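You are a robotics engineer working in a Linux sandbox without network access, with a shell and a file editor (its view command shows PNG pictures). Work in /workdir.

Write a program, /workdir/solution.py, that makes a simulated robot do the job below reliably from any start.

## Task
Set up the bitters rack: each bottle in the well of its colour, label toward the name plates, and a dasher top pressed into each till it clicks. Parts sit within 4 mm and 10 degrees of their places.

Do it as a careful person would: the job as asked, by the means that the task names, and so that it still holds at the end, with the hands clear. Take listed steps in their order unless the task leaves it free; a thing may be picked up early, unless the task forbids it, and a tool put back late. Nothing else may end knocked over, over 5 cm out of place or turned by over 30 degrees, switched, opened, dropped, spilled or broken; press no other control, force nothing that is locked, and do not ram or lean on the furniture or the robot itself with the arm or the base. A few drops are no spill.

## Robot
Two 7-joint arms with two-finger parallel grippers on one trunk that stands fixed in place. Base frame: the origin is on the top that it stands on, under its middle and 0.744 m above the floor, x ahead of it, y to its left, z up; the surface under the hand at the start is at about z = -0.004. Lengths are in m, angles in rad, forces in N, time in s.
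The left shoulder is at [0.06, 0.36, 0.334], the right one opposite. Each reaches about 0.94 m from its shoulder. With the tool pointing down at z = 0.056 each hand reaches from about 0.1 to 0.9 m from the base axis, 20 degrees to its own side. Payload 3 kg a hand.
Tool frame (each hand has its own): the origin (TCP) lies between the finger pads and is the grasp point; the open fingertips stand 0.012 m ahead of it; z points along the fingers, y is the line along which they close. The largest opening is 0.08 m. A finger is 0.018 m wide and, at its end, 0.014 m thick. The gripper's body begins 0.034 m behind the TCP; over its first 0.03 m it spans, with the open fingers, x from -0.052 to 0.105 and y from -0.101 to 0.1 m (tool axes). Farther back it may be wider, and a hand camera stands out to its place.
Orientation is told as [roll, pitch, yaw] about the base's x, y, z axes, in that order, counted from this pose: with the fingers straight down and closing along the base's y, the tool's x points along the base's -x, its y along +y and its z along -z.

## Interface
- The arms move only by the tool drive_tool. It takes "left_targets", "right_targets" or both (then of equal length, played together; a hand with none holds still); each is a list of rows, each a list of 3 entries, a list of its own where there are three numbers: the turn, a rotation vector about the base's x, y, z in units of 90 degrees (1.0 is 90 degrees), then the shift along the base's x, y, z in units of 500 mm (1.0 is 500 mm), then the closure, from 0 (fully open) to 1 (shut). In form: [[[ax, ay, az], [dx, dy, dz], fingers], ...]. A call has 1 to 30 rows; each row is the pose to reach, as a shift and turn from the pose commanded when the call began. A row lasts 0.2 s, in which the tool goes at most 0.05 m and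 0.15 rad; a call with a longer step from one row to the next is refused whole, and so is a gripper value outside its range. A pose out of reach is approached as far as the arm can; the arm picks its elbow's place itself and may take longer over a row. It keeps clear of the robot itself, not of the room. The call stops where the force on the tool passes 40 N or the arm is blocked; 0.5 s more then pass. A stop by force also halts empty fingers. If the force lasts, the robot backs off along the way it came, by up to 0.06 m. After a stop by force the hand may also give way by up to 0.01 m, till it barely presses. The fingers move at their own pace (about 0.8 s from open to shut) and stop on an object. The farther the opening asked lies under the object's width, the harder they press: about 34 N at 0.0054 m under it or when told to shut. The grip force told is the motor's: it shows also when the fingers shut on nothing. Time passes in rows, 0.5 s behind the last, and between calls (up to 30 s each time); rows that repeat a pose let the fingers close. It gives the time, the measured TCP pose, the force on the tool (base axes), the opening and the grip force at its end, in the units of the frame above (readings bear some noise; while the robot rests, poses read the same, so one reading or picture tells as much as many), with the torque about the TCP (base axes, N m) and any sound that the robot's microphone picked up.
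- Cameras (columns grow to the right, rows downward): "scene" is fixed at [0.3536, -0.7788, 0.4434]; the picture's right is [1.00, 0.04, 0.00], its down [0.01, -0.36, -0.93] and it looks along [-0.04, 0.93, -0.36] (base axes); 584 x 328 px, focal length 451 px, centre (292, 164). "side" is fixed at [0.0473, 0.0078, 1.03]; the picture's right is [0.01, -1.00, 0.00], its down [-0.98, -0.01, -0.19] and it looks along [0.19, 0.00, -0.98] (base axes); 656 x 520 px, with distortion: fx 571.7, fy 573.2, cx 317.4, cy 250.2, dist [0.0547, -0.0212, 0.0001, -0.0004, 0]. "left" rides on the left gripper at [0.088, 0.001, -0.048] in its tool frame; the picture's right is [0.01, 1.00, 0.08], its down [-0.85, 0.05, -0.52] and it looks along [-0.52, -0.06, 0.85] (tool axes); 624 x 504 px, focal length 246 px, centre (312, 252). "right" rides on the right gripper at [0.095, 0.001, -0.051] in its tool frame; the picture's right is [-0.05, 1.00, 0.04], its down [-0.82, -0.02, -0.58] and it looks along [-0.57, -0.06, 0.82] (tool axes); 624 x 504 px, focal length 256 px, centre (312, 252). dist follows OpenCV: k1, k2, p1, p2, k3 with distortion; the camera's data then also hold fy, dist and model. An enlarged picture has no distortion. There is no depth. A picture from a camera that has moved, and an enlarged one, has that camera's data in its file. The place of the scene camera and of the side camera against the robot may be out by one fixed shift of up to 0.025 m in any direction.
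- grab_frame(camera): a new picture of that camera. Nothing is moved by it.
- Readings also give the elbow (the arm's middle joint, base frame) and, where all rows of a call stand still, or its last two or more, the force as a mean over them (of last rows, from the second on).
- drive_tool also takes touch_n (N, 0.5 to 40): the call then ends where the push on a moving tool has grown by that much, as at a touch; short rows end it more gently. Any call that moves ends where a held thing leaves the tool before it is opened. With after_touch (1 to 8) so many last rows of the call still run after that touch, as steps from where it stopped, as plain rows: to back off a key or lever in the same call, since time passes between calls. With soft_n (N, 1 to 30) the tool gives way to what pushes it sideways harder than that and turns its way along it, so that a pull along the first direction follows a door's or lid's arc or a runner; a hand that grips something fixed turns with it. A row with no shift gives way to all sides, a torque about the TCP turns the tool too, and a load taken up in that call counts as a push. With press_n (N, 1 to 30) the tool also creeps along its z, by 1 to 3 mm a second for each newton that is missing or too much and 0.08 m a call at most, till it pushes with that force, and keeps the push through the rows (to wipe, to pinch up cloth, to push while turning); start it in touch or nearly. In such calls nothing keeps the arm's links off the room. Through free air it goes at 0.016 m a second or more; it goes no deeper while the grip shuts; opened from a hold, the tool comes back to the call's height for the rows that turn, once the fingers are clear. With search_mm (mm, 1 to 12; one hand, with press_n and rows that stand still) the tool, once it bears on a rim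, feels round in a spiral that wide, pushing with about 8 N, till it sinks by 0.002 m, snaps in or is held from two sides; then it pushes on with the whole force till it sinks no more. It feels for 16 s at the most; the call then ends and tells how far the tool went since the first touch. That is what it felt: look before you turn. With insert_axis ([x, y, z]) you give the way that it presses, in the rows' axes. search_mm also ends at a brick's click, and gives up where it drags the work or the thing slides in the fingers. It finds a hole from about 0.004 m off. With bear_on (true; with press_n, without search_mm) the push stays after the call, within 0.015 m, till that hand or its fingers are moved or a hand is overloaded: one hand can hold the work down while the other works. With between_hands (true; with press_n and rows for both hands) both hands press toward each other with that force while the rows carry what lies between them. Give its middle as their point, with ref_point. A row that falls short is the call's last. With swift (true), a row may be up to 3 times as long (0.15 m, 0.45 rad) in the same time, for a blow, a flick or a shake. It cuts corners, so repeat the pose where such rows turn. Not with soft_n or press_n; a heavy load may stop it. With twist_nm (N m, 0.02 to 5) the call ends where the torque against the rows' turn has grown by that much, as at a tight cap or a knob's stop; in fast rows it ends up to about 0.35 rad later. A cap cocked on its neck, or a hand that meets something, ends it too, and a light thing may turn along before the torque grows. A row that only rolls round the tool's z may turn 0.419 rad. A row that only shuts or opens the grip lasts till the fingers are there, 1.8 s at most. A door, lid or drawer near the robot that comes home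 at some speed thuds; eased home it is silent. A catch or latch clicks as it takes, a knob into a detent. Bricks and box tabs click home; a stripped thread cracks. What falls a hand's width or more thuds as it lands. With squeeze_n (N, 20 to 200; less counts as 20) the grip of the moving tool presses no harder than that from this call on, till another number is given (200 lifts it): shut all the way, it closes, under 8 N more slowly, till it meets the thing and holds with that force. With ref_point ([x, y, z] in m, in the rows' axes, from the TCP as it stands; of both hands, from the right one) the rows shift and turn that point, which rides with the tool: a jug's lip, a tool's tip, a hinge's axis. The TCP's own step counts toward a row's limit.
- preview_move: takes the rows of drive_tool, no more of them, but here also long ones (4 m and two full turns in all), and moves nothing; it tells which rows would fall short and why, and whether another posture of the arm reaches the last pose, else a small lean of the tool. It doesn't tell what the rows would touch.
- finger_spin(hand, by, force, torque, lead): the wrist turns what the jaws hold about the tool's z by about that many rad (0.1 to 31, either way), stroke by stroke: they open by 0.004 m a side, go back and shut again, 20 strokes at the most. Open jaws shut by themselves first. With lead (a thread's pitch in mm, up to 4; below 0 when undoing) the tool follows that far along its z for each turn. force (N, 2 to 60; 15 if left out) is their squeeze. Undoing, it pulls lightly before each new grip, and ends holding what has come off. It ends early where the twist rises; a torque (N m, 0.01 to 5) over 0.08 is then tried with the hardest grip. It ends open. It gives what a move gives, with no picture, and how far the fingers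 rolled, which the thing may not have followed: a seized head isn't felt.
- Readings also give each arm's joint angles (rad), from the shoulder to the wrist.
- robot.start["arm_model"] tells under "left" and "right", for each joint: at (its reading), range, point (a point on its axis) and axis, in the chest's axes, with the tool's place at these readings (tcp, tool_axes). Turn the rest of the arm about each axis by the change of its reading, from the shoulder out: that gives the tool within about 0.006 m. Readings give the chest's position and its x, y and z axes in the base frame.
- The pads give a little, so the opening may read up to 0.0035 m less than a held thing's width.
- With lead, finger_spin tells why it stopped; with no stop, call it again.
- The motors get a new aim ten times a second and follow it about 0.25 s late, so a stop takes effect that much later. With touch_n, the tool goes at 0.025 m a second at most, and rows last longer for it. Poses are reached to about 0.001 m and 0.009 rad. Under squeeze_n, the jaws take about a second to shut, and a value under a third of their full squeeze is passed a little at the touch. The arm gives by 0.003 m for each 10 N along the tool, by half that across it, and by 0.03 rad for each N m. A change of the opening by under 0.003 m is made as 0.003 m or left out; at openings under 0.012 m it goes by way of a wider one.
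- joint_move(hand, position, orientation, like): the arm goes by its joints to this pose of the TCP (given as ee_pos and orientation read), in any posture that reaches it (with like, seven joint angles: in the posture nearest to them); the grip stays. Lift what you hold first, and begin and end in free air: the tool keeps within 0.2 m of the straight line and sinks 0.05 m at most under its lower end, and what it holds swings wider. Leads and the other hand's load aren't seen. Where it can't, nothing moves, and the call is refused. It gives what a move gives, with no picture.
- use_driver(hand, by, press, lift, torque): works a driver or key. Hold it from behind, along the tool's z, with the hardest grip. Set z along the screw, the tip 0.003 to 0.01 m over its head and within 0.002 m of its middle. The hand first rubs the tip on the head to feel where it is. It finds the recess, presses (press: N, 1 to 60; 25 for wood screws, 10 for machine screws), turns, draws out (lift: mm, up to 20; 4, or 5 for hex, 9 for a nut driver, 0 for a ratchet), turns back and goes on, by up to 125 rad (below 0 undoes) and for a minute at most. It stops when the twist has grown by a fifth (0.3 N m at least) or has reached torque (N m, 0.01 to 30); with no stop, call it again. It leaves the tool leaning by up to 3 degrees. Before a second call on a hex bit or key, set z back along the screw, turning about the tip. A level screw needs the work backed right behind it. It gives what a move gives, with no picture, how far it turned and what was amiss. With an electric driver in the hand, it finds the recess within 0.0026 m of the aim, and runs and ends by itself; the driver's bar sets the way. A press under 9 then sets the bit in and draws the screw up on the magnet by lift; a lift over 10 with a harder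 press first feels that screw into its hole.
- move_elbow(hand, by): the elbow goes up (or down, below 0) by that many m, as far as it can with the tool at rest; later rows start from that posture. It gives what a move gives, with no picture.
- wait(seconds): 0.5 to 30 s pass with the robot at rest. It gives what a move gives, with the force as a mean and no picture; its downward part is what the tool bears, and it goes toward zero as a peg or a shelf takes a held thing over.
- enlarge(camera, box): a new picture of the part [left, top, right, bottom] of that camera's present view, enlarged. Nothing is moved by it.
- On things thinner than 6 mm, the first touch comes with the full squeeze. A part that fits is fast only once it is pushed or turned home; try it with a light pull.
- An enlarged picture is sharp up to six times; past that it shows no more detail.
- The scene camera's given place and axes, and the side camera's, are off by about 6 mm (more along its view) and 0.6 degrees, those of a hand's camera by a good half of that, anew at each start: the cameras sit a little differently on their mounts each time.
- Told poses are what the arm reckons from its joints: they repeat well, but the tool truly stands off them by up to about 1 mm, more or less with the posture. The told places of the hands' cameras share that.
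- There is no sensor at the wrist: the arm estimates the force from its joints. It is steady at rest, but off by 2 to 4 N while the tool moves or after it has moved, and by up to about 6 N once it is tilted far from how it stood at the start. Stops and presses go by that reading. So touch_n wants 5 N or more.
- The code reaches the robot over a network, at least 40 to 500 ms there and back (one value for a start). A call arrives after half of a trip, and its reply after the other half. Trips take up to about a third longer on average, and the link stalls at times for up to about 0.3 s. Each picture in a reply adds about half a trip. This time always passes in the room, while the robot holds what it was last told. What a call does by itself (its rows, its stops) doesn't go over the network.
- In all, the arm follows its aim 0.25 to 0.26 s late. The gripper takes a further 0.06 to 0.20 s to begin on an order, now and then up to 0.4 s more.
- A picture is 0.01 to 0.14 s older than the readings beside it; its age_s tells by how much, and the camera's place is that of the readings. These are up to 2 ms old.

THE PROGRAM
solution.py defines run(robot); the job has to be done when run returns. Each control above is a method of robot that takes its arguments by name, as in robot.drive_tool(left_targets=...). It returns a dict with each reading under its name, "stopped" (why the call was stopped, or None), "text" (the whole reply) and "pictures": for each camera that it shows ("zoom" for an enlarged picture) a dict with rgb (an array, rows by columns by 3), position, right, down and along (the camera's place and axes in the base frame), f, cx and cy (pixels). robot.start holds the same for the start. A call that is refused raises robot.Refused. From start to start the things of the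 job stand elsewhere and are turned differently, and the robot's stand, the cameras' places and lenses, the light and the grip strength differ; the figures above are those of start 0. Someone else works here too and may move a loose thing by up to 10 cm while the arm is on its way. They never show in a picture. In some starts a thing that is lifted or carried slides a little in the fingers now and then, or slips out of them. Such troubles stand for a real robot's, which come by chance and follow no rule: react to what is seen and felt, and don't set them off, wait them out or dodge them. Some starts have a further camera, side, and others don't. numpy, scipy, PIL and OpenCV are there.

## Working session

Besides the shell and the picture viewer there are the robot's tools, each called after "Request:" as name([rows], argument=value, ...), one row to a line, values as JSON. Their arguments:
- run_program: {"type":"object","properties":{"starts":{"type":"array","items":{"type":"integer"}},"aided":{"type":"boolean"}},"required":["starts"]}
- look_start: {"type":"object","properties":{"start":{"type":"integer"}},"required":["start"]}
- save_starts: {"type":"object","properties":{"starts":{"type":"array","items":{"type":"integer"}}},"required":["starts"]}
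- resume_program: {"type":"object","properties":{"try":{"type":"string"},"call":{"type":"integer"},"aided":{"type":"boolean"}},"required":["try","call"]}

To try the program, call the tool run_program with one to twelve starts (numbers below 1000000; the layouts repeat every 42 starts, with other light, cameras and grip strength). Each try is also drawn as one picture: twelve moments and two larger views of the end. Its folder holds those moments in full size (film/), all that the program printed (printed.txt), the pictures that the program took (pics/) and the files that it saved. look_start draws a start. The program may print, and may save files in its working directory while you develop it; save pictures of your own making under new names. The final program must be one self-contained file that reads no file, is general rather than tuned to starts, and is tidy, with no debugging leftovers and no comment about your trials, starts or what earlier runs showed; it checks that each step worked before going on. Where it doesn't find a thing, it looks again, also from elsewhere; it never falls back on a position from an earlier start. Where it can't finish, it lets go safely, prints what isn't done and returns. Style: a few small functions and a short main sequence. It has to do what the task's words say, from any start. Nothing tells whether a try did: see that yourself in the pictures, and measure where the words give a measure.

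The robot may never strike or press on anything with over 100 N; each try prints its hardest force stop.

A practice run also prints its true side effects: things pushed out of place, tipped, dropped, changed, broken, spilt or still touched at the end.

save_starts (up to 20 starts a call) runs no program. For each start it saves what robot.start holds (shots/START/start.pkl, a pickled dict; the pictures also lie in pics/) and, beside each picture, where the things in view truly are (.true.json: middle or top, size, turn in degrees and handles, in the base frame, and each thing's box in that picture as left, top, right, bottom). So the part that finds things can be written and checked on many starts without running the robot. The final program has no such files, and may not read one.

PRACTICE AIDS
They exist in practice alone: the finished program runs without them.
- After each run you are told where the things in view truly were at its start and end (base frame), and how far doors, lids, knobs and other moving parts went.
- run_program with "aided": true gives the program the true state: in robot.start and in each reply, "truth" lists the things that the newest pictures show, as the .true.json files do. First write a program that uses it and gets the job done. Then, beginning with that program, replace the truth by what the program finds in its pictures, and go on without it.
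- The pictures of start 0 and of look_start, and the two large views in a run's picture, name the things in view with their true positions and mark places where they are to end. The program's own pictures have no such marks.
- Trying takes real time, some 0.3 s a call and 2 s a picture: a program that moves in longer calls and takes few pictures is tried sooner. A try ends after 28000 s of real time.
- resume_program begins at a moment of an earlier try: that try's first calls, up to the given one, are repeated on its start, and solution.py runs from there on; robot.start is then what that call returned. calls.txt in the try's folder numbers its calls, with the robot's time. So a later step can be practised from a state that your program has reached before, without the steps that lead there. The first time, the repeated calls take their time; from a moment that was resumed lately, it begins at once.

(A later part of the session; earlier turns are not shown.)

```bash
cd /workdir/dev && cat p1_geo.py p2_arm.py
```

```text
"""Sets up the bitters rack: each bottle into its well, then a dasher top pressed into each.

The hand cameras find the parts by fitting their outlines. A bottle is carried by its neck.
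A top is picked with the hand tilted, stood in a neck, and pressed home with the fingertips.
"""
from dataclasses import dataclass, field, replace
from itertools import product

import cv2
import numpy as np
from numpy.linalg import inv, norm
from scipy import ndimage
from scipy.optimize import least_squares, linear_sum_assignment
from scipy.sparse.csgraph import dijkstra
from scipy.spatial.transform import Rotation

X, Y, UP = np.eye(3)
DOWNWARD = np.diag([-1.0, 1.0, -1.0, 1.0])
FLAVOURS = ("orange", "celery", "cherry", "lemon", "lavender")
RNG = np.random.default_rng(0)


class Setback(Exception):
    """A step went otherwise than planned, so the table has to be looked at again."""


# ---------------------------------------------------------------- geometry

def frame(shift=(0, 0, 0), turn=(0, 0, 0)):
    """The pose with this position and this rotation vector."""
    pose = np.eye(4)
    pose[:3, :3] = Rotation.from_rotvec(turn).as_matrix()
    pose[:3, 3] = shift
    return pose


def pose_with(position, *axes):
    return frame(position, Rotation.from_matrix(np.transpose(axes)).as_rotvec())


def spin(axis, degrees):
    return frame(turn=axis * np.radians(degrees))


def raised(pose, height):
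    return frame(UP * height) @ pose


def carried(pose, points):
    """Points given in a pose, or in a stack of poses, as the outer frame has them."""
    return points @ np.swapaxes(pose[..., :3, :3], -1, -2) + pose[..., None, :3, 3]


def turn_between(start, end):
    return Rotation.from_matrix(end[..., :3, :3] @ np.swapaxes(start[..., :3, :3], -1, -2)).as_rotvec()


def lying(position, heading):
    """The pose of a thing on its side: its z points along the heading, its x up."""
    return frame(position, UP * heading) @ spin(Y, 90) @ spin(UP, 180)


def grid(*axes):
    return np.array(list(product(*axes)), float)


class Part:
    """A convex piece, lofted through rounded rectangles (z, half x, half y, radius) in mm."""

    def __init__(self, *sections, at=np.eye(4)):
        sections = np.array(sections) / 1000
        angles = np.radians([quarter + step for quarter in range(0, 360, 90) for step in range(0, 91, 15)])
        corners = np.repeat([[1, 1], [-1, 1], [-1, -1], [1, -1]], 7, axis=0)
        rings = [np.c_[corners * [hx - r, hy - r] + r * np.c_[np.cos(angles), np.sin(angles)], np.full(28, z)]
                 for z, hx, hy, r in sections]
        self.points = carried(at, np.unique(np.vstack(rings).round(6), axis=0))
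        low, high = sections[[0, -1], 0]
        widest = sections[sections[:, 1].argmax()]
        self.half, self.radius = np.r_[widest[1:3], (high - low) / 2], widest[3]
        self.to_middle = inv(at @ frame(UP * (low + high) / 2))

    def distance(self, points):
        """How far the points are from the piece's bounding prism."""
        out = np.maximum(abs(carried(self.to_middle, points)) - self.half + [self.radius, self.radius, 0], 0)
        return np.hypot(np.maximum(np.hypot(out[..., 0], out[..., 1]) - self.radius, 0), out[..., 2])


def turned(*profile, at=np.eye(4)):
    return Part(*[(z, r, r, r) for z, r in profile], at=at)


def slab(half_x, half_y, low, high, at=np.eye(4)):
    return Part((low, half_x, half_y, 0), (high, half_x, half_y, 0), at=at)


# Shapes at their nominal size. Labels and name plates lie toward a shape's -y.
TOP = [turned((-19.2, 5.1), (-17.7, 6.1), (-7.6, 6.5)), turned((-7.6, 11), (3, 11), (5.6, 4)),
       turned((4.5, 3.7), (19.2, 2.2))]
BOTTLE = [Part((0, 20, 20, 5), (72, 20, 20, 5), (86, 10, 10, 10)), turned((86, 10.2), (104, 10.2))]
RACK = [slab(175, 49, 0, 38)]
PLATES = [slab(27.2, 11, 39.1, 39.3, frame([0.0694 * k, -0.032, 0])) for k in range(-2, 3)]
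WELLS = np.array([[0.0694 * k, 0.013, 0.0135] for k in range(-2, 3)])
LEAFLET = [slab(217, 1, 0, 325, spin(X, -32)), slab(100, 50, 0, 150, frame(Y * 0.15))]
BLOCK = [slab(106, 21, 0, 16)]
BLOCK_ON_EDGE = [slab(106, 8, 0, 42)]
COLLAR_RADIUS, SPOUT_TIP, NECK_GRIP, TOP_SEAT = 0.011, 0.019, 0.099, 0.1135
WELL_DEPTH, CORK_DEPTH = 0.025, 0.0105

ROBOT_BODY = [turned((-10, 55), (55, 55)), turned((55, 44), (102, 44)), slab(95, 29, 102, 122, frame(X * -0.025)),
              turned(*[(z, 25) for z in range(0, 901, 100)], at=frame([-0.005, 0, 0.12]) @ spin(Y, -11.5))]
ROBOT_BODY += [part for y in (0.36, -0.36) for part in (
    turned((-10, 70), (60, 70), at=frame([0.06, y, 0])), turned((60, 62), (280, 62), at=frame([0.06, y, 0])),
    slab(88, 92, -10, 20, frame([-0.018, y, 0])), slab(75, 72, 20, 100, frame([-0.01, y, 0])))]
# The robot's own guard keeps the hands this far from the bases of the arms.
GUARDED = [turned((low, radius), (high, radius), at=frame([0.06, y, 0]))
           for y in (0.36, -0.36) for low, high, radius in ((-10, 190, 81), (15, 170, 92), (32, 150, 101))]
OUT_OF_SIGHT = [slab(100, 2000, 0, 2000, frame(X * -0.33)), slab(2000, 2000, 900, 2000)]
# The table stands in a corner of the room, with a wall behind it and one to its left.
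TABLE, TABLE_HALF = [slab(2000, 2000, -100, 0)], np.array([0.438, 0.672])
WALLS = [slab(500, 2000, 0, 2000, frame(X * 0.95)), slab(2000, 500, 0, 2000, frame(Y * 1.34))]

# Rough colours, as red, green and blue.
TABLE_TOP, PAPER, BRASS = (78, 88, 100), (200, 190, 172), (135, 95, 38)
DARK_WOOD, PALE_WOOD = (98, 64, 42), (205, 155, 105)
LIQUIDS = dict(zip(FLAVOURS, ((195, 118, 52), (140, 152, 68), (160, 58, 56), (192, 166, 78), (106, 72, 124))))
INKS = dict(zip(FLAVOURS, ((215, 120, 35), (75, 155, 80), (200, 65, 58), (205, 180, 40), (120, 72, 165))))
LIQUID, SHOULDER = (Part((low, 20.2, 20.2, 7.4), (70.5, 20.2, 20.2, 7.4), (85, 11, 11, 11)) for low in (6.2, 67))
COLUMN = Part((6.2, 19.6, 19.6, 7), (66, 19.6, 19.6, 7))
BAND = turned((85, 11), (92.7, 11))


@dataclass
class Look:
    """How a part shows in pictures from between two elevations: by its colour, as brighter, or by any contrast."""
    part: Part
    colour: tuple
    shine: float = 0.0
    contrast: float = 0.0
    lowest: float = -90
    highest: float = 90


@dataclass(eq=False)
class Thing:
    """Something on the table: the room that the hands leave around it, and other poses it may have till it is known."""
    name: str
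    parts: list
    pose: np.ndarray
    size: float = 1.0
    margin: float = 0.003
    looks: list = ()
    guesses: list = ()
    known: bool = False

    @property
    def place(self):
        return self.pose[:3, 3]

    @property
    def middle(self):
        return (self.extent().min(axis=0) + self.extent().max(axis=0)) / 2

    @property
    def upright(self):
        return self.pose[2, 2] > 0.9

    def point(self, local):
        return carried(self.pose, np.atleast_2d(local) * self.size).reshape(np.shape(local))

    def distance(self, points):
        local = carried(inv(self.pose), points) / self.size
        return self.size * np.min([part.distance(local) for part in self.parts], axis=0)

    def extent(self):
        points = np.vstack([part.points for part in self.parts]) * self.size
        return np.vstack([carried(pose, points) for pose in (self.pose, *self.guesses)])

    def same_place(self, other):
        return norm(self.extent() - other.extent(), axis=1).max() < 0.015


ROBOT, GUARD = Thing("robot", ROBOT_BODY, np.eye(4)), Thing("guard", GUARDED + OUT_OF_SIGHT, np.eye(4), margin=0.002)


def walls_at(table_pose):
    return Thing("walls", WALLS, table_pose, margin=0.025)


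def bottle_at(flavour, pose, size):
    """A bottle. From above, its glass shoulder takes on the colour of the liquid."""
    looks = [Look(COLUMN, LIQUIDS[flavour], highest=18), Look(LIQUID, LIQUIDS[flavour], lowest=14),
             Look(SHOULDER, LIQUIDS[flavour], shine=0.4, lowest=10), Look(BAND, INKS[flavour], lowest=-35)]
    return Thing(f"{flavour} bottle", BOTTLE, pose, size, looks=looks)


def top_at(pose, size):
    looks = [Look(part, BRASS, contrast=0.25, highest=highest) for part, highest in zip(TOP, (45, 90, 90))]
    return Thing("top", TOP, pose, size, looks=looks)


def seated_top(pose, size):
    """A top whose cork is out of sight in a neck."""
    top = top_at(pose, size)
    return replace(top, looks=top.looks[1:])


def crowding(centres, radii, things, reach):
    """For each set of spheres, a cost for coming near the things; infinite inside their margins."""
    middle = centres.mean(axis=1)
    bulk = (norm(centres - middle[:, None], axis=2) + radii).max(axis=1)
    cost = np.zeros(len(centres))
    for thing in things:
        near = thing.distance(middle) < bulk + thing.margin + 3 * reach
        cost[near] += gap_cost((thing.distance(centres[near]) - radii).min(axis=1) - thing.margin, reach)
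    return cost


def gap_cost(gap, reach):
    return np.where(gap > 0, np.exp(-abs(gap) / reach), np.inf)


# ---------------------------------------------------------------- the arms

LINK_RADII = np.array([60, 60, 60, 60, 60, 57, 57, 58, 58, 58, 45, 36, 36, 60, 52, 50, 50, 47]) / 1000
LINK_PLAY = np.array([15] * 13 + [12, 5, 0, 3, 5]) / 1000
PALM = np.array([(x, y, -41, 7) for x in (-14, 0, 14) for y in range(-96, 97, 12)]) / 1000
CASING = np.array([(0, y, -57, 23) for y in range(-80, 81, 20)] + [(0, y, -82, 31) for y in range(-72, 73, 24)]
                  + [(-41, 0, -58, 16), (-41, 0, -73, 16), (45, 0, -90, 12), (70, 0, -78, 14),
                     (30, 60, -125, 32), (0, -82, -115, 25)]) / 1000
FINGER = np.array([(x, y, z, 3) for x in (-6, 0, 6) for y in (3, 11) for z in (-5, 2, 9)]
                  + [(0, 14, -16, 9), (0, 17, -26, 11)]) / 1000


class Arm:
    """One arm: its kinematics, its shape as spheres, and the commands that move it."""

    def __init__(self, robot, name):
        self.robot, self.name, self.side = robot, name, 1 if name == "left" else -1
        self.reading, self.held, self.origin, self.closure = robot.start, None, None, 0.0
        model, chest = robot.start["arm_model"][name], np.array(robot.start["chest position"])
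        self.zero, (self.low, self.high) = np.array(model["at"]), np.array(model["range"]).T
        self.points, self.axes = model["point"] + chest, model["axis"] / norm(model["axis"], axis=1)[:, None]
        self.tool = pose_with(model["tcp"] + chest, *model["tool_axes"])
        self.lens = robot.start["pictures"][name]
        self.mount = inv(self.pose) @ camera_pose(self.lens)
        self.mount_error = np.zeros((2, 3))
        self.aim = self.pose
        self.rest, self.trail, self.barred, self.snapped = self.joints, [], [], False

    @property
    def pose(self):
        turn = Rotation.from_euler("xyz", self.reading[self.name + "_orientation"]).as_rotvec()
        return frame(self.reading[self.name + "_ee_pos"], turn) @ DOWNWARD

    @property
    def joints(self):
        return np.array(self.reading[self.name + "_joint angles"])

    @property
    def width(self):
        return self.reading[self.name + "_width"]

    def chain(self, postures):
        """The tool's pose and each joint's point and axis, for each posture."""
        pose = np.tile(np.eye(4), (len(postures), 1, 1))
        step, points, axes = pose.copy(), [], []
        for angle, point, axis in zip((postures - self.zero).T, self.points, self.axes):
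            points.append(pose[:, :3] @ np.r_[point, 1])
            axes.append(pose[:, :3, :3] @ axis)
            step[:, :3, :3] = Rotation.from_rotvec(angle[:, None] * axis).as_matrix()
            step[:, :3, 3] = point - step[:, :3, :3] @ point
            pose = pose @ step
        return pose @ self.tool, np.stack(points, 1), np.stack(axes, 1)

    def solve(self, goals, postures, rounds=30):
        """Postures that reach the goals, found from these seeds, and which of them succeed."""
        middle, half = (self.high + self.low) / 2, (self.high - self.low) / 2
        stops = np.where(half < 2, half - 0.05, np.pi)
        for left in range(rounds, 0, -1):
            pose, points, axes = self.chain(postures)
            error = np.c_[(goals - pose)[:, :3, 3], 0.3 * turn_between(pose, goals)]
            rates = joint_rates(pose, points, axes)
            jacobian = rates.transpose(0, 2, 1)
            ease = -0.15 * (left > 8) * ((postures - middle) / half)[..., None] ** 9
            push = np.linalg.solve(jacobian @ rates + 2e-4 * np.eye(6), error[..., None] - jacobian @ ease)
            step = (rates @ push + ease)[..., 0]
            postures = postures + step / np.maximum(1, abs(step).max(axis=1, keepdims=True) / 0.5)
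            postures = middle + np.clip((postures - middle + np.pi) % (2 * np.pi) - np.pi, -stops, stops)
        return postures, (norm(error, axis=1) < 5e-4) & (self.slack(postures) > 0.049)

    def slack(self, postures):
        return np.minimum(postures - self.low, self.high - postures).min(axis=1)

    def links(self, postures):
        """The tool's poses and the centres of the links' spheres, from the shoulder to the flange."""
        pose, points, axes = self.chain(postures)
        _, shoulder, upper, elbow, _, wrist, flange = points.transpose(1, 0, 2)
        _, lift, _, bend, fore, tilt, _ = axes.transpose(1, 0, 2)
        centres = [shoulder + d * lift for d in (-0.07, 0.07)]
        centres += [shoulder + k * (upper - shoulder) for k in (0.35, 0.55, 0.78)]
        centres += [elbow + d * bend for d in (-0.055, 0.055)]
        centres += [wrist + back * self.side * fore + out * tilt for back, out in (
            (0.33, 0), (0.28, 0), (0.23, 0), (0.18, 0.045), (0.125, 0.08), (0.07, 0.09), (0, 0.07), (0, 0))]
        centres += [flange - back * pose[:, :3, 2] for back in (0.14, 0.09, 0.035)]
        return pose, np.stack(centres, 1)

    def casing(self):
        return np.vstack([CASING, np.r_[self.mount[:3] @ [0, 0, -0.012, 1], 0.024]])

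    def burden(self):
        """A sphere round each part of the held thing."""
        parts = self.held.parts if self.held else []
        return [np.r_[self.held.point(part.points.mean(axis=0)), norm(part.half)] for part in parts]

    def hand(self, opening):
        """The hand as spheres (x, y, z, radius) in the tool's frame."""
        finger = FINGER + [0, opening / 2, 0, 0]
        return np.vstack([PALM, self.casing(), finger, finger * [1, -1, 1, 1]])

    def hand_thing(self):
        """The part of the hand that its own camera sees."""
        parts = [slab(22, 104, -60, -34)]
        for side in (-1, 1):
            parts += [slab(9, 7.5, -8, 12, frame(Y * side * (self.width / 2 + 0.0075))),
                      slab(11, 13, -36, -6, frame(Y * side * (self.width / 2 + 0.016)))]
        return Thing("hand", parts, self.pose)

    def load(self):
        """The held thing where it now is; its own pose is kept in the tool's frame."""
        return replace(self.held, pose=self.pose @ self.held.pose)

    def is_at(self, goal, tolerance):
        return norm((goal - self.pose)[:3, 3]) < tolerance and norm(turn_between(goal, self.pose)) < 10 * tolerance

    def note(self, reply, goal):
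        """Takes in a reply, and makes sure that what was held still is."""
        self.reading = reply
        self.snapped |= "snap" in (reply.get("heard") or "")
        arrived = self.is_at(goal, 0.003)
        self.aim = goal if arrived and not reply["stopped"] else self.pose
        if self.held and (self.width < 0.002 or "left the tool" in (reply["stopped"] or "")):
            lost, self.held = self.held, None
            lost.pose = self.origin[-1] @ lost.pose
            raise Setback(f"the {lost.name} left the fingers")
        return arrived

    def rows(self, poses):
        return {self.name + "_targets": [
            [(turn_between(self.aim, pose) * 2 / np.pi).tolist(), (2 * (pose - self.aim)[:3, 3]).tolist(), self.closure]
            for pose in poses]}

    def trace(self, poses, **options):
        """Takes the tool through the poses; tells whether it got to the last."""
        if len(poses) > 30:
            return self.trace(poses[:30], **options) and self.trace(poses[30:], **options)
        return self.note(self.robot.drive_tool(**self.rows(poses), **options), poses[-1])

    def drive(self, goal, step=0.012, **options):
        """Moves the tool straight to the goal; tells whether it got there."""
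        shift, turn = (goal - self.aim)[:3, 3], self.aim[:3, :3].T @ turn_between(self.aim, goal)
        count = int(max(norm(shift) / step, norm(turn) / 0.1)) + 1
        way = [frame(shift * k) @ self.aim @ frame(turn=turn * k) for k in np.arange(1, count + 1) / count]
        return self.trace(way, **options)

    def grip(self, opening):
        self.closure = 1 - opening / 0.08
        self.trace([self.aim])

    def glide(self, posture):
        """Moves slowly, in rows, along the way that the joints would take to the posture, if rows can get there."""
        way = self.chain(np.linspace(self.joints, posture, 200))[0]
        rows = np.cumsum(np.maximum(norm(np.diff(way[:, :3, 3], axis=0), axis=1) / 0.018,
                                    norm(turn_between(way[:-1], way[1:]), axis=1) / 0.09))
        way = way[1:][np.searchsorted(rows, np.linspace(0, rows[-1], int(rows[-1]) + 2)[1:])]
        if "short by" not in self.robot.preview_move(**self.rows(way[::-1 - len(way) // 30][::-1]))["text"]:
            self.trace(way)

    def swing(self, posture):
        """Moves to the posture: by the joints, but gliding with a load or where that is refused."""
        goal = self.chain(posture[None])[0][0]
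        angles = Rotation.from_matrix((goal @ DOWNWARD)[:3, :3]).as_euler("xyz")
        self.trail.append(self.joints)
        if self.held:
            self.glide(posture)
        try:
            if not self.held or not self.reading["stopped"] and abs(self.joints - posture).max() > 0.15:
                self.note(self.robot.joint_move(hand=self.name, position=goal[:3, 3].tolist(),
                                                orientation=angles.tolist(), like=posture.tolist()), goal)
        except self.robot.Refused:
            self.glide(posture)
        if self.reading["stopped"] or not self.is_at(goal, 0.01):
            self.barred.append(posture)
            raise Setback(f"the {self.name} arm fell short of its goal")


def joint_rates(pose, points, axes):
    """How each joint shifts and turns the tool."""
    return np.concatenate([np.cross(axes, pose[:, None, :3, 3] - points), 0.3 * axes], 2)


def camera_pose(picture):
    return pose_with(picture["position"], picture["right"], picture["down"], picture["along"])


@dataclass
class World:
    """What is known of the table. Bottles are kept by flavour, and so are the tops that stand in them."""
    arms: list
    fixtures: list
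    table_pose: np.ndarray = None
    rack: Thing = None
    flavours: list = FLAVOURS
    bottles: dict = field(default_factory=dict)
    tops: dict = field(default_factory=dict)
    loose_tops: list = field(default_factory=list)
    racked: set = field(default_factory=set)
    clicked: set = field(default_factory=set)
    setbacks: int = 0

    @property
    def height(self):
        return self.rack.place[2] if self.rack else 0.0

    @property
    def size(self):
        return self.rack.size if self.rack else 1.0

    @property
    def unracked(self):
        return [flavour for flavour in self.flavours if flavour not in self.racked]

    @property
    def untopped(self):
        return [flavour for flavour in self.flavours if flavour not in self.tops]

    def on_table(self, points, border=0.0):
        return (abs(carried(inv(self.table_pose), points)[..., :2]) < TABLE_HALF - border).all(axis=-1)

    def well(self, flavour):
        """Where that bottle is to stand."""
        return self.rack.pose @ frame(WELLS[self.flavours.index(flavour)] * self.size)

    def seat(self, flavour):
        """Where a top stands in that bottle."""
        return self.bottles[flavour].pose @ frame(UP * TOP_SEAT * self.size)

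    def follow_rack(self):
        """Puts what stands in the rack where the rack now is."""
        for flavour in self.racked:
            self.bottles[flavour].pose = self.well(flavour)
        for flavour, top in self.tops.items():
            top.pose = self.seat(flavour)

    def forget(self, thing):
        """Strikes a thing that is not where it was thought to be from what has been found and done."""
        self.racked = {flavour for flavour in self.racked if self.bottles[flavour] is not thing}
        self.tops = {flavour: top for flavour, top in self.tops.items() if top is not thing and flavour in self.racked}
        self.loose_tops = [top for top in self.loose_tops if top is not thing]
        self.clicked &= set(self.tops)

    def things(self):
        things = self.rack, *self.fixtures, *self.bottles.values(), *self.tops.values(), *self.loose_tops
        return [thing for thing in things if thing]

    def obstacles(self, but=None):
        skipped = [but] + [arm.held for arm in self.arms]
        table = Thing("table", TABLE, frame(UP * self.height), margin=0.001)
        return [thing for thing in self.things() if thing not in skipped] + [ROBOT, GUARD, table]
```

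```bash
cd /workdir/dev && cat p3_plan.py
```

```text
# ---------------------------------------------------------------- planning

HOVER = 0.045


def link_gaps(world, arm, postures, things, other_at_rest=True):
    """For each posture, the room that its links have to spare: from the other arm, each other and each thing."""
    pose, links = arm.links(postures)
    other = next(each for each in world.arms if each is not arm)
    other_pose, other_links = other.links((other.rest if other_at_rest else other.joints)[None])
    hand = np.vstack([arm.casing(), *arm.burden()])
    mine = np.concatenate([links, carried(pose, hand[:, :3])], 1)
    theirs = np.concatenate([other_links, carried(other_pose, hand[:, :3])], 1)
    radii = np.r_[LINK_RADII, hand[:, 3]]

    def gap(first, spheres, second):
        apart = norm(mine[:, first, None] - spheres[:, None, second], axis=3)
        return (apart - radii[first, None] - radii[second]).min(axis=(1, 2))

    return np.transpose([
        gap(slice(4, None), theirs, slice(None)) - 0.04,
        np.minimum(gap(slice(13, None), mine, slice(0, 5)) - 0.015, gap(slice(18, None), mine, slice(7, 13)) - 0.005),
        *[(thing.distance(links) - LINK_RADII - LINK_PLAY)[:, 4:].min(axis=1) - thing.margin for thing in things]])


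def posture_cost(arm, postures, gaps):
    """A cost for narrow gaps, and for being like a posture that has given trouble."""
    return (4 * gap_cost(gaps[:, 0], 0.035) + gap_cost(gaps[:, 1], 0.015) + gap_cost(gaps[:, 2:], 0.025).sum(axis=1)
            + sum(5 * np.exp(-norm(postures - barred, axis=1) / 0.3) for barred in arm.barred))


def reach(world, arm, goals, hovers, costs, things, opening=0.08, room=0.008):
    """For each tool pose, entered from its hover: what that costs, and the best posture at the hover."""
    hand, sight = arm.hand(opening), np.linspace(0.4, 0.9, 6)[:, None] * arm.mount[:3, 3]
    costs = costs + np.minimum(crowding(carried(goals, sight), 0.003, things, 0.003), 3)
    for poses, weight in ((goals, 2.5), (hovers, 0.5)):
        costs = costs + weight * crowding(carried(poses, hand[:, :3]), hand[:, 3], things, room)
    best = np.argsort(costs - RNG.exponential(1.0, len(goals)))[:min(120, np.isfinite(costs).sum())]
    result, postures = np.full(len(goals), np.inf), np.zeros((len(goals), 7))
    if len(best) == 0:
        return result, postures
    index = np.repeat(best, min(80, 1800 // len(best)))
    seeds = RNG.uniform([-1, -0.6, -1, 1.6, -1.5, 0.2, -3.6], [1, 0.9, 1, 2.7, 1.5, 1.9, 2.0], (len(index), 7))
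    seeds[1::5, 4:] = seeds[1::5, 4:] * [1, -0.4, 1] + [np.pi, 0, np.pi]
    wrists = goals[index, :3] @ [0, 0, -0.2, 1] - arm.points[0]
    seeds[:, 0] += np.arctan2(wrists[:, 1], wrists[:, 0]) * arm.axes[0, 2]
    low, solved = arm.solve(goals[index], seeds)
    high, lifted = arm.solve(hovers[index], low, rounds=5)
    for k, cost in zip(*rate_postures(world, arm, low, high, solved & lifted, things)):
        if costs[index[k]] + cost < result[index[k]]:
            result[index[k]], postures[index[k]] = costs[index[k]] + cost, high[k]
    return result, postures


def rate_postures(world, arm, low, high, solved, things):
    """Prefers postures with room, that move freely, elbow up, on the arm's own side and near the present one."""
    usable = np.flatnonzero(solved & (abs(high - low).max(axis=1) < 0.45))
    if len(usable) == 0:
        return [], []
    low, high = low[usable], high[usable]
    pose, points, axes = arm.chain(low)
    freedom = np.linalg.svd(joint_rates(pose, points, axes), compute_uv=False)[:, -1]
    cost = sum(posture_cost(arm, each, link_gaps(world, arm, each, things)) for each in (low, high))
    cost += 2 * np.exp(-np.minimum(arm.slack(low), arm.slack(high)) / 0.12) + 2 * abs(high - low).max(axis=1)
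    cost += 4 * gap_cost(freedom - 0.02, 0.025) + 0.08 * (low[:, 0] ** 4 + low[:, 4] ** 4)
    cost += 2 * (0.66 - points[:, 3, 2]) + 2 * np.maximum(-arm.side * points[:, 5, 1], 0)
    return usable, cost + 0.1 * norm(high - arm.joints, axis=1)


def best_posture(world, arms, goals, hovers, costs=0.0, opening=0.08):
    """The arm that best reaches one of the goals, its posture at the hover, and which goal that is."""
    choices = [(*reach(world, arm, goals, hovers, costs, world.obstacles(), opening), arm) for arm in arms]
    costs, postures, arm = min(choices, key=lambda choice: choice[0].min())
    if np.isinf(costs.min()):
        raise Setback("no posture of the arm reaches there")
    return arm, postures[costs.argmin()], costs.argmin()


def has_room(world, arm, place):
    """Whether the arm, from where it is, can put the held thing there without touching anything else."""
    goals, hand = (place @ inv(arm.held.pose))[None], arm.hand(arm.width)
    things = [replace(thing, margin=-0.001) for thing in world.obstacles()]
    gaps = link_gaps(world, arm, arm.solve(goals, arm.joints[None], rounds=5)[0], things)
    return gaps.min() > -0.01 and np.isfinite(crowding(carried(goals, hand[:, :3]), hand[:, 3], things, 0.01)).all()


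def passing_cost(world, arm, ends):
    """A function that rates postures between the ends: loads are kept low, and margins as wide as the ends allow."""
    spheres = arm.hand(arm.width)
    if arm.held:
        load = arm.held.point(np.vstack([part.points[::3] for part in arm.held.parts]))
        spheres = np.vstack([spheres, np.c_[load, np.full(len(load), 0.004)]])
    things, at_ends = world.obstacles(), carried(arm.chain(ends)[0], spheres[:, :3])
    spares = [(thing.distance(at_ends) - spheres[:, 3]).min() - thing.margin for thing in things]
    widened = [replace(thing, margin=thing.margin + min(0.015, spare / 2, spare - 0.001))
               for thing, spare in zip(things, spares)]
    leeway = np.maximum(0.003 - link_gaps(world, arm, ends, things, False).min(axis=0), 0)

    def rate(postures):
        poses = arm.chain(postures)[0]
        cost = 10 * crowding(carried(poses, spheres[:, :3]), spheres[:, 3], widened, 0.025)
        cost += 3 * posture_cost(arm, postures, link_gaps(world, arm, postures, things, False) + leeway)
        drop = (poses @ arm.held.pose)[:, 2, 3] - world.height if arm.held else 0.0
        return cost + 150 * drop ** 2

    return rate


def leg_cost(start, end, rate, step):
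    """What a straight move of the joints costs: its length, weighted by how near it passes things."""
    length = abs(end - start).max()
    return 0.3 + length * (1 + rate(np.linspace(start, end, int(length / step) + 4)[1:-1]).mean())


def shortest_path(nodes, costs, rate):
    """The cheapest way from the first node to the second whose legs stand a close check; or None."""
    for i, j in zip(*np.triu_indices(len(nodes), 1)):
        costs[i, j] = costs[j, i] = costs[i, j] or leg_cost(nodes[i], nodes[j], rate, 0.06)
    while (before := dijkstra(costs, indices=0, return_predecessors=True)[1])[1] >= 0:
        path = [1]
        while path[0] != 0:
            path.insert(0, before[path[0]])
        for i, j in zip(path, path[1:]):
            costs[i, j] = costs[j, i] = leg_cost(nodes[i], nodes[j], rate, 0.006)
        if np.isfinite(costs[path[:-1], path[1:]]).all():
            return [nodes[k] for k in path[1:]]


def route(world, arm, goal):
    """Postures that lead clear of everything to the goal: over raised ones and, if need be, earlier and random ones."""
    ends = np.array([arm.joints, goal])
    nodes, rate, costs = list(ends), passing_cost(world, arm, ends), np.zeros((80, 80))
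    for height in (0.06, 0.14, 0.26):
        postures, solved = arm.solve(raised(arm.chain(ends)[0], height), ends, rounds=14)
        nodes += list(postures[solved])
    for earlier in (arm.trail[-3:] + [arm.rest], [], [], []):
        if path := shortest_path(nodes, costs, rate):
            return path
        nodes += earlier
        for bias, scatter in (([1, 1, 1], 0.4), ([6, 0.3, 1], 0.2), ([0.3, 6, 1], 0.2)):
            spare = RNG.dirichlet(bias, 100) @ [*ends, arm.rest] + RNG.normal(0, scatter, (100, 7))
            spare = spare[arm.slack(spare) > 0.05]
            nodes += list(spare[np.argsort(rate(spare))[:4]])
    arm.barred.append(goal)
    raise Setback(f"the {arm.name} arm has no clear way")


def follow(arm, start, posture):
    """Swings to the posture in pieces that take the tool nearly straight; gives up where the elbow strays."""
    way = arm.chain(np.linspace(start, posture, 9))[0][:, :3, 3]
    bulge = norm(way - np.linspace(way[0], way[-1], 9), axis=1).max()
    sag = way[[0, -1], 2].min() - way[:, 2].min()
    if bulge > 0.1 or sag > 0.025 or abs(posture - start).max() > (1.0 if arm.held else 2.8):
        return follow(arm, start, (start + posture) / 2) and follow(arm, (start + posture) / 2, posture)
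    arm.swing(posture)
    strayed = abs(arm.joints - posture).max() > 0.2
    if strayed:
        arm.barred.append(posture)
    return not strayed


def lead(world, arm, goal):
    """Takes the tool to where that posture has it, planning the way anew if the elbow strays."""
    for _ in range(4):
        for posture in route(world, arm, goal):
            if not follow(arm, arm.joints, posture):
                break
        if arm.is_at(arm.chain(goal[None])[0][0], 0.01):
            return
    raise Setback(f"the {arm.name} arm does not keep to its way")


def travel(world, arm, goal):
    """Takes the arm to a posture, after sending the other one to its rest."""
    for mover in sorted(world.arms, key=lambda each: each is arm):
        target = goal if mover is arm else mover.rest
        if abs(mover.joints - target).max() > (0.01 if mover is arm else 0.2):
            lead(world, mover, target)


def widen_rests(world):
    """Turns each arm's rest outward, out of the other one's way, as far as the walls allow."""
    for arm in world.arms:
        rests = grid(np.linspace(0, -0.9, 10), *arm.rest[1:, None])
        costs = posture_cost(arm, rests, link_gaps(world, arm, rests, world.fixtures)) + rests[:, 0]
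        arm.rest = rests[costs.argmin()]


@dataclass
class Grips:
    """Ways to hold a thing: the tool's poses and their hovers in the thing's frame, and their costs."""
    poses: np.ndarray
    hovers: np.ndarray
    costs: np.ndarray
    opening: float


@dataclass
class Pick:
    """How one hand picks a thing up, so that it can also put it where it belongs."""
    cost: float
    thing: Thing
    arm: Arm
    grip: np.ndarray
    hover: np.ndarray
    opening: float
    posture: np.ndarray
    places: np.ndarray
    place_costs: np.ndarray


def cheapest(picks):
    return min((pick for pick in picks if pick and np.isfinite(pick.cost)), key=lambda pick: pick.cost, default=None)


def plan_pick(world, thing, families, places=(), place_costs=0.0):
    """The best pick with one of the grips that also reaches one of the places, if any are given; or None."""
    things, picks = world.obstacles(but=thing), []
    for arm, grips in product(world.arms, families):
        body, poses = np.vstack([PALM, arm.casing()]), thing.pose @ grips.poses
        costs = grips.costs + crowding(carried(poses, body[:, :3]), body[:, 3], [thing], 0.001)
        costs, postures = reach(world, arm, poses, thing.pose @ grips.hovers, costs, things, grips.opening)
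        usable = np.argsort(costs)[:min(np.isfinite(costs).sum(), 3 + 1500 // (1 + len(places)))]
        if len(usable) == 0:
            continue
        costs = costs[usable, None]
        if len(places):
            goals = (np.array(places) @ grips.poses[usable, None]).reshape(-1, 4, 4)
            costs = (costs + np.zeros(len(places)) + place_costs).ravel()
            costs = reach(world, arm, goals, raised(goals, HOVER), costs, things, grips.opening)[0]
        k = usable[costs.reshape(len(usable), -1).min(axis=1).argmin()]
        picks.append(Pick(costs.min(), thing, arm, grips.poses[k], grips.hovers[k], grips.opening, postures[k],
                          places, place_costs))
    return cheapest(picks)


def neck_grips(bottle):
    """Grips round a bottle's neck, from any side; the straighter the better."""
    ways = grid(range(0, 360, 15), (-50, -30, -15, 0, 15, 30, 45))
    poses = np.array([raised(spin(UP, turn) @ spin(Y, tilt) @ DOWNWARD, NECK_GRIP * bottle.size + abs(tilt) * 5e-5)
                      for turn, tilt in ways])
    return Grips(poses, frame(bottle.pose[2, :3] * HOVER) @ poses, abs(ways[:, 1]) / 20, 0.042)


def grips_from_above(thing, ways, costs, width, sink):
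    """Grips on a lying thing, with the fingertips `sink` below its axis.

    Each way is a place along the axis, a turn about the vertical, a shift toward the wrist, and a tilt.
    """
    level = inv(thing.pose) @ lying(thing.place, np.arctan2(thing.pose[1, 2], thing.pose[0, 2]))
    poses, tips = [], grid((-0.009, 0.009), [0], [0.012])
    for along, turn, shift, tilt in ways * [thing.size, 1, thing.size, 1]:
        pose = frame(UP * along) @ spin(X, turn) @ frame(UP * shift) @ spin(Y, 90 - tilt) @ spin(X, 180)
        poses.append(level @ frame(-X * (sink * thing.size + carried(pose, tips)[:, 0].min())) @ pose)
    return Grips(np.array(poses), poses @ frame(-UP * HOVER), costs, width * thing.size + 0.011)


def body_grips(bottle, slants=(0,)):
    """Grips across a fallen bottle, best near its middle and leaning toward its neck. The first can stand it up."""
    turns, tilts = np.r_[slants, np.add(slants, 180)], (45, 35, 20, 0, -15, -24, -32)
    ways = grid((0.101, 0.066, 0.055, 0.035, 0.018), turns, [0], tilts)
    turn, tilt = np.radians(ways[:, [1, 3]].T)
    costs = 25 * abs(ways[:, 0] - 0.06) + 3 * abs(np.sin(turn)) + 7 * (1 - np.cos(turn) * np.sin(tilt))
    return grips_from_above(bottle, ways, costs, 0.055 + max(slants) / 4000, 0.009)


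def setting_grips(top):
    """Grips on the collar, leaning so far toward the spout that the top can be stood in a neck."""
    ways = grid([0.0025], [0], [0], (45, 37, 28))
    return grips_from_above(top, ways, (45 - ways[:, 3]) / 30, 2 * COLLAR_RADIUS, 0.0077)


def shifting_grips(top):
    """Grips for laying a top elsewhere: best across its collar, else from end to end, slantwise or by one end."""
    turns, backward = range(0, 360, 15), (-27, -25.5, -24, -21, -15)
    ways = np.vstack([grid([0], turns, [0], (-25, -18, -10, 0, 10, 20, 30, 38, 45)),
                      grid([0], turns, [0.009], (30, 42)),
                      grid([0], turns, [-0.009], backward), grid([0], (-8, 0, 8), (-0.0105, -0.012), backward)])
    _, turn, shift, tilt = ways.T
    slant = abs((turn + 90) % 180 - 90)
    ways[:, 0] = 0.013 * np.sign(shift * np.cos(np.radians(turn))) * (slant < 50)
    costs = np.interp(slant, [0, 30, 45, 60, 90], [0, 2, 3.5, 3, 1]) * np.where(shift, 2.5, 1)
    costs += abs(tilt) / 90 + 3 * (shift / 0.009) ** 2
    return [grips_from_above(top, ways[kind], costs[kind], width, 0.0077)
            for kind, width in ((slant < 20, 2 * COLLAR_RADIUS), (slant > 20, 2 * SPOUT_TIP))]


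def seats(world):
    """The flavours, poses and costs of the ways a top can stand in a bottle; middle ones first, while there is room."""
    return list(zip(*[(flavour, world.seat(flavour) @ spin(UP, turn), 0.5 * abs(world.flavours.index(flavour) - 2))
                      for flavour in world.untopped for turn in range(0, 360, 10)]))


def free_places(world, thing):
    """Poses on the table, turned at random, with room for the thing around them."""
    places = grid(np.arange(0.16, 0.46, 0.03), np.arange(-0.42, 0.43, 0.03), [world.height])
    gaps = [other.distance(places) for other in world.obstacles(but=thing) if other.parts is not TABLE]
    room = 0.027 + norm((thing.extent() - thing.middle)[:, :2], axis=1).max()
    free = (np.min(gaps, axis=0) > room) & world.on_table(places, 0.15)
    return np.array([frame(place, UP * heading) for place in places[free]
                     for heading in RNG.uniform(0, 2 * np.pi, 5)])


def plan_shift(world, thing):
    """A pick that lays a top or a fallen bottle where it is handy for setting it upright in its place; or None."""
    later = filled(world)
    if thing.parts is TOP:
        families, grips = shifting_grips(thing), setting_grips(thing)
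        places, things = seats(later)[1], later.obstacles(thing)
    else:
        families, grips = [body_grips(thing, range(-40, 41, 20))], body_grips(thing)
        places, things = free_places(world, thing), world.obstacles(thing)
    spots = free_places(world, thing) @ frame(-np.r_[thing.middle[:2], world.height]) @ thing.pose
    goals, costs = np.array(places) @ grips.poses[0], np.inf
    for arm in world.arms:
        setting = reach(world, arm, goals, raised(goals, HOVER), 0, things, grips.opening)[0].min()
        picking = reach(world, arm, spots @ grips.poses[0], spots @ grips.hovers[0], 0, things, room=0.02)[0]
        costs = np.minimum(costs, setting + picking)
    handy, costs = np.isfinite(costs), costs + 2 * norm(spots[:, :3, 3] - thing.place, axis=1)
    return plan_pick(world, thing, families, spots[handy], costs[handy]) if handy.any() else None


def filled(world):
    """The world as it will be with every bottle in its well."""
    return replace(world, bottles={key: replace(bottle, pose=world.well(key)) for key, bottle in world.bottles.items()})


def lookout(arm, eye, target, across):
    """The tool's pose that puts its camera at the eye, looking at the target, the picture's right near `across`."""
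    along = (np.array(target) - eye) / norm(np.array(target) - eye)
    down = np.cross(along, across) / norm(np.cross(along, across))
    return pose_with(eye, np.cross(down, along), down, along) @ spin(X, -10) @ inv(arm.mount)
```

```bash
cd /workdir/dev && cat p5_job.py debug.py
```

```text
# ---------------------------------------------------------------- handling

def fetch(world, pick):
    """Carries out a pick, looking at the thing once more from right above it."""
    arm, thing = pick.arm, pick.thing
    arm.grip(pick.opening)
    travel(world, arm, pick.posture)
    recheck(world, arm, thing)
    hover, grip = thing.pose @ pick.hover, thing.pose @ pick.grip
    if norm((hover - arm.aim)[:3, 3]) > 0.008 or norm(turn_between(hover, arm.aim)) > 0.2:
        raise Setback(f"the {thing.name} has moved")
    reached = arm.drive(hover) and arm.drive(grip, step=0.005, touch_n=8)
    if reached:
        arm.grip(0.0)
    if not reached or arm.width < 0.003:
        arm.barred.append(pick.posture)
        arm.grip(pick.opening)
        arm.drive(hover)
        raise Setback(f"the fingers did not get round the {thing.name}")
    arm.held, arm.origin, thing.pose = thing, (pick.posture, hover, grip), inv(arm.pose) @ thing.pose
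    arm.drive(hover)
    return arm


def bring_over(world, arm, places, costs=0.0):
    """Carries the held thing to just above the best of the places; returns which that is."""
    goals = np.array(places) @ inv(arm.held.pose)
    _, posture, choice = best_posture(world, [arm], goals, raised(goals, HOVER), costs, arm.width + 0.012)
    travel(world, arm, posture)
    return choice


def lower(arm, place, depth=0.0):
    """Lowers the held thing onto its place, or into a hole that deep, feeling for the hole if it meets the rim."""
    goal = place @ inv(arm.held.pose)
    arm.drive(raised(goal, depth + 0.008), touch_n=12)
    arm.drive(raised(goal, -0.002), step=0.003, touch_n=7)
    if depth and (arm.pose - goal)[2, 3] > depth / 2:
        arm.trace([arm.aim] * 3, press_n=8, search_mm=4, insert_axis=[0, 0, -1])
    if not arm.is_at(goal, max(0.4 * depth, 0.004)):
        arm.barred.append(arm.joints)
        raise Setback(f"the {arm.held.name} did not go down into its place")


def let_go(arm, hover=None):
    thing, arm.held = arm.held, None
    thing.pose = arm.pose @ thing.pose
    arm.grip(arm.width + 0.012)
    arm.drive(raised(arm.aim, HOVER) if hover is None else hover)


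def put_on_table(world, arm, spots, costs=0.0):
    thing, spot = arm.held, spots[bring_over(world, arm, spots, costs)]
    lower(arm, spot)
    let_go(arm, raised(arm.aim, 1.5 * HOVER))
    thing.pose, thing.known = spot, False
    thing.guesses = [spot @ spin(spot[2, :3], turn) for turn in (-30, 30)]


def set_aside(world, pick):
    """Moves a thing to the best of its pick's places on the table; tells whether there was a pick."""
    if pick:
        put_on_table(world, fetch(world, pick), pick.places, pick.place_costs)
    return bool(pick)


def rack_bottle(world, arm, flavour):
    """Stands the held bottle in its well, and looks whether it sits there with its label toward the plate."""
    bottle = arm.held
    bring_over(world, arm, [world.well(flavour)])
    recheck(world, arm, world.rack)
    check_hold(arm)
    if not has_room(world, arm, world.well(flavour)):
        put_on_table(world, arm, free_places(world, arm.load()))
        raise Setback(f"the {bottle.name} has to be gripped anew")
    lower(arm, world.well(flavour), WELL_DEPTH)
    let_go(arm)
    world.racked.add(flavour)
    bottle.pose = world.well(flavour)
    find_label(world, bottle, (1, 0, 0, 0))
    if bottle.same_place(replace(bottle, pose=world.well(flavour))):
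        world.follow_rack()
    else:
        world.forget(bottle)


def set_top(world, arm):
    """Stands the held top in the neck of a bottle that has none."""
    top, (flavours, places, costs) = arm.held, seats(world)
    choice = bring_over(world, arm, places, costs)
    flavour, seat = flavours[choice], places[choice]
    bottle = world.bottles[flavour]
    arm.drive(raised(seat @ inv(top.pose), 0.025))
    view = check_hold(arm, [bottle.point(BAND.points)])
    band = replace(bottle, looks=bottle.looks[-1:])
    if not locate([view], band, spread=NUDGED, axes=view.told) > CONVINCING:
        bottle.known = False
        raise Setback(f"the {bottle.name} is not where it was")
    if not has_room(world, arm, seat):
        raise Setback("the top has to be gripped anew")
    seat, arm.snapped = frame(band.place - bottle.place) @ seat, False
    lower(arm, seat, CORK_DEPTH)
    let_go(arm)
    world.loose_tops.remove(top)
    world.tops[flavour] = replace(seated_top(seat, world.size), known=True)
    if arm.snapped:
        world.clicked.add(flavour)
    recheck(world, arm, world.tops[flavour])


def press_top(world, flavour):
    """Pushes a top home with the shut fingertips, and listens for its click."""
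    def over_spout(turn):
        return frame(top.point(UP * SPOUT_TIP) + UP * 0.02) @ spin(UP, turn) @ DOWNWARD

    top, turns = world.tops[flavour], range(0, 360, 30)
    goals = np.array([over_spout(turn) for turn in turns])
    arm, posture, choice = best_posture(world, world.arms, goals, raised(goals, 0.03), opening=0.0)
    arm.grip(0.0)
    travel(world, arm, posture)
    recheck(world, arm, top)
    start, arm.snapped = over_spout(turns[choice]), False
    arm.drive(start)
    arm.drive(raised(start, -0.028), step=0.001, touch_n=32)
    if not arm.reading["stopped"]:
        world.forget(top)
    arm.drive(raised(start, 0.03))
    if not arm.snapped:
        raise Setback(f"no click from the top of the {flavour} bottle")
    world.clicked.add(flavour)
    recheck(world, arm, top)


# ---------------------------------------------------------------- the job

MOST_STEPS, MOST_SETBACKS = 60, 8


def hemmed_in(world, top):
    """Whether filling the rack would make this top hard to reach."""
    if world.rack.distance(top.place[None])[0] > 0.09:
        return False
    full = filled(world)
    full.tops = {flavour: top_at(full.seat(flavour), world.size) for flavour in FLAVOURS}
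    now, later = (plan_pick(state, top, shifting_grips(top)) for state in (world, full))
    return now and (not later or later.cost > max(now.cost + 1.5, 7))


def move_bottle(world, flavour):
    """Racks the bottle or, if it has fallen or its label is hidden, sets it aside; tells whether it could."""
    bottle = world.bottles[flavour]
    if find_label(world, bottle) and (pick := plan_pick(world, bottle, [neck_grips(bottle)], [world.well(flavour)])):
        rack_bottle(world, fetch(world, pick), flavour)
        return True
    grips = neck_grips(bottle) if bottle.upright else body_grips(bottle)
    pick = plan_pick(world, bottle, [grips], free_places(world, bottle))
    return set_aside(world, pick if bottle.upright else cheapest([pick, plan_shift(world, bottle)]))


def next_bottle(world):
    """Moves one of the bottles, or first a top that they would hem in; tells whether it could."""
    return (set_aside(world, cheapest(plan_shift(world, top) for top in world.loose_tops if hemmed_in(world, top)))
            or any(move_bottle(world, flavour) for flavour in np.roll(world.unracked, -world.setbacks).tolist()))


def next_top(world):
    """Sets a top into a bottle or, if that is easier, first lays one more handily; tells whether it could."""
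    if not world.untopped:
        return False
    _, places, costs = seats(world)
    pick = best = cheapest(plan_pick(world, top, [setting_grips(top)], places, costs) for top in world.loose_tops)
    if not pick or pick.cost > 11:
        best = cheapest([pick] + [plan_shift(world, top) for top in world.loose_tops])
    if not pick or best is not pick:
        return set_aside(world, best)
    set_top(world, fetch(world, pick))
    return True


def next_press(world):
    waiting = [flavour for flavour in world.flavours if flavour in world.tops and flavour not in world.clicked]
    if waiting:
        press_top(world, waiting[world.setbacks % len(waiting)])
    return bool(waiting)


def take_stock(world):
    """Looks closely at what is only roughly known. A top that is missing from the table is sought in the bottles."""
    for thing in (world.rack, *map(world.bottles.get, world.racked), *world.tops.values(), *world.loose_tops):
        if thing in world.loose_tops[len(world.untopped):]:
            world.forget(thing)
        elif not thing.known:
            examine(world, thing)
    for flavour in world.untopped:
        if world.setbacks and not world.unracked and len(world.loose_tops) < len(world.untopped):
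            world.tops[flavour] = replace(seated_top(world.seat(flavour), world.size), guesses=[world.seat(flavour)])
            examine(world, world.tops[flavour])


def advance(world):
    """Does the next step of the job."""
    if world.unracked:
        if not next_bottle(world):
            raise Setback("no grip reaches the remaining bottles")
    elif not (next_top(world) or next_press(world)):
        raise Setback("no further top is in sight and within reach")


def unseen_things():
    """Where the leaflet and the walls may stand, for all that is known before the first look."""
    walls = [walls_at(frame([0.38, -0.2, 0]) @ spin(UP, turn)) for turn in (-14, 14)]
    return walls + [Thing("leaflet", [slab(200, 900, 0, 290)], frame(X * 0.62))]


def rise(world):
    """Takes the hands up and back from where they start."""
    for arm in world.arms:
        arm.drive(raised(arm.aim, 0.42 - arm.aim[2, 3]), step=0.025)
        arm.drive(frame([0.46, 0.36 * arm.side, 0.42]) @ DOWNWARD, step=0.025)
        eye, target = np.multiply(LOOKOUTS[-1], [1, arm.side, 1])
        arm.rest = arm.solve(lookout(arm, eye, target, Y)[None], np.array([[-0.1, -0.3, 0, 2, 0, 1.8, -0.1]]))[0][0]


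def stand_back(world):
    """Lifts the hands off the work, returns what they hold to where it came from, and takes them to their rest."""
    for arm in sorted(world.arms, key=lambda each: each.aim[2, 3]):
        if arm.aim[2, 3] < 0.25:
            arm.drive(raised(arm.aim, HOVER), touch_n=12)
        if arm.held:
            posture, hover, grip = arm.origin
            travel(world, arm, posture)
            arm.drive(hover)
            arm.drive(grip, step=0.005, touch_n=7)
            let_go(arm, hover)
        travel(world, arm, arm.rest)


def put_down(world):
    """Sets what the hands still hold on whatever is right below it."""
    for arm in world.arms:
        if arm.held:
            arm.drive(raised(arm.aim, world.height - arm.aim[2, 3]), step=0.005, touch_n=7)
            let_go(arm)


def report(world):
    for flavour in FLAVOURS:
        if flavour not in world.racked:
            print(f"Not done: the {flavour} bottle is not in its well.")
        if flavour not in world.clicked:
            print(f"Not done: the {flavour} bottle has no top clicked in.")


def attempt(world, *steps):
    """Takes the steps, counting the setbacks in a row; tells whether all went as planned."""
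    try:
        for step in steps:
            step(world)
        world.setbacks = 0
    except (Setback, world.arms[0].robot.Refused) as trouble:
        print(f"Setback: {trouble}.")
        world.setbacks += 1
    return not world.setbacks


def run(robot):
    world = World([Arm(robot, "left"), Arm(robot, "right")], unseen_things())
    attempt(world, rise, stand_back, survey)
    for _ in range(MOST_STEPS):
        fresh_look = (stand_back, survey) if world.setbacks else ()
        attempt(world, *fresh_look, take_stock, advance)
        if len(world.clicked) == len(FLAVOURS) or world.setbacks == MOST_SETBACKS:
            break
    if not any(attempt(world, stand_back) for _ in range(3)):
        attempt(world, put_down, stand_back)
    report(world)


import pickle,time,sys,builtins
LOG=[];EV=[];_run=run;W=[None]
def note(*a): EV.append(f'[{SPY.n}] '+' '.join(map(str,a)))
def print(*a): note(*a); builtins.print(f'[{SPY.n}]',*a)
class Spy:
    def __init__(s,r): s.r=r; s.start=r.start; s.Refused=r.Refused; s.S=dict(r.start); s.n=0
    def __getattr__(s,n):
        def call(**k):
            if s.n>1100: raise SystemExit
            try: r=getattr(s.r,n)(**k)
            except s.r.Refused as e:
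                note('REFUSED',n,e,np.round(k.get('like',0),2),s.S.get(k.get('hand','')+'_joint angles')); raise
            s.n+=1
            if r['pictures']:
                h=k['camera']; f=sys._getframe(1); st=[]; th=None
                while f: st.append(f.f_code.co_name); th=th or f.f_locals.get('load') or f.f_locals.get('thing'); f=f.f_back
                kind=th.name.split()[-1] if th else ''
                tag='calib' if 'rack_view' in st else 'survey' if 'survey' in st else 'held_'+kind if 'check_hold' in st else ('re_' if 'fetch' in st else 'press_' if 'press_top' in st else 'put_')+kind if 'recheck' in st else kind
                LOG.append(dict(tag=tag,arm=h,truth=r.get('truth'),call=s.n,reading={a:b for a,b in s.S.items() if a.startswith(h)},guess=th and th.pose,name=th and th.name,fits=[]))
            elif n!='preview_move':
                s.S.update(r); h=k.get('hand') or ('left' if 'left_targets' in k else 'right')
                ex={a[-70:]:b for a,b in r.items() if not a.startswith(('stopped','text','time','truth','pictures','chest','left_','right_','left joints','right joints','stops so'))}
                st=r['stopped'][:90] if r['stopped'] and 'as much as was asked' not in r['stopped'] else ''
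                if r['stopped'] and not st and 'fetch' in [sys._getframe(i).f_code.co_name for i in range(1,5)]: st='TOUCH '+r['stopped'][:20]+str((len(k[h+'_targets']),r[h+'_ee_pos'],r[h+'_contact_force']))
                if n=='joint_move' and abs(np.array(k['like'])-r[h+'_joint angles']).max()>.3: ex['posture']=(np.round(k['like'],2).tolist(),r[h+'_joint angles'])
                if ex or st: note('!',n,h,st,ex)
            return r
        return call
def _wrap(name,fmt,pre=lambda a:None):
    f=globals()[name]
    def g(*a,**k):
        p=pre(a); r=f(*a,**k); t=fmt(a,r,p)
        if t: note(name,t)
        return r
    globals()[name]=g
_wrap('fetch',lambda a,r,p:f'{a[1].thing.name[:6]} {r.name[0]} c{a[1].cost:.1f} w{r.width*1000:.1f} tilt {np.degrees(np.arccos(-r.pose[2,2])):.0f}',lambda a:note('plan',a[1].thing.name,a[1].thing.place.round(3),a[1].arm.name,a[1].posture.round(2)))
_wrap('lower',lambda a,r,p:((a[0].load().place-a[1][:3,3])*1000).round(1).tolist())
_wrap('press_top',lambda a,r,p:a[1])
SC=[]
_wrap('best_match',lambda a,r,p:SC.append(round(float(r[0]),1)))
_wrap('chart_table',lambda a,r,p:f'{SC} tops {len(a[0].loose_tops)}',lambda a:SC.clear())
_wrap('calibrate',lambda a,r,p:[(x.mount_error*1000).ravel().round(1).tolist() for x in a[0].arms]+[a[0].rack.place.round(4),round(a[0].size,4)])
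def _fit(a,r,p):
    LOG[-1]['fits'].append((a[1].name,p,a[1].pose,r))
    return f"{LOG[-1]['tag']} {a[1].name} {r:.2f} {((a[1].pose-p)[:3,3]*1000).round(1)} {np.degrees(turn_between(p,a[1].pose)).round(1)}"
_wrap('locate',_fit,lambda a:a[1].pose)
_glide=Arm.glide
def _g(s,p):
    _glide(s,p); d=abs(s.joints-p).max(); e=norm(s.chain(p[None])[0][0,:3,3]-s.pose[:3,3])
    if d>.4 or e>.005: note('glide off',round(d,2),round(e,3),p.round(2),s.joints.round(2))
Arm.glide=_g
def run(robot):
    global SPY
    SPY=Spy(robot); t=time.time(); np.set_printoptions(suppress=True,linewidth=200)
    try: _run(SPY)
    finally:
        for nm in ('leaflet','dasher block','bitters rack'):
            c=np.array([u['centre'] for l in LOG for u in l['truth'] or [] if u['name']==nm])
            if len(c) and norm(c[-1]-c[0])>.004: print('SHIFTED',nm,c[-1]-c[0])
        for e in EV:
            if 'up to' in e and 'CONTACT' not in e: builtins.print('CONTACT',e)
        pickle.dump(LOG,open('log.pkl','wb')); open('events.txt','w').write('\n'.join(EV)+'\n'); print('real %.0f cpu %.0f'%(time.time()-t,time.process_time()))
```

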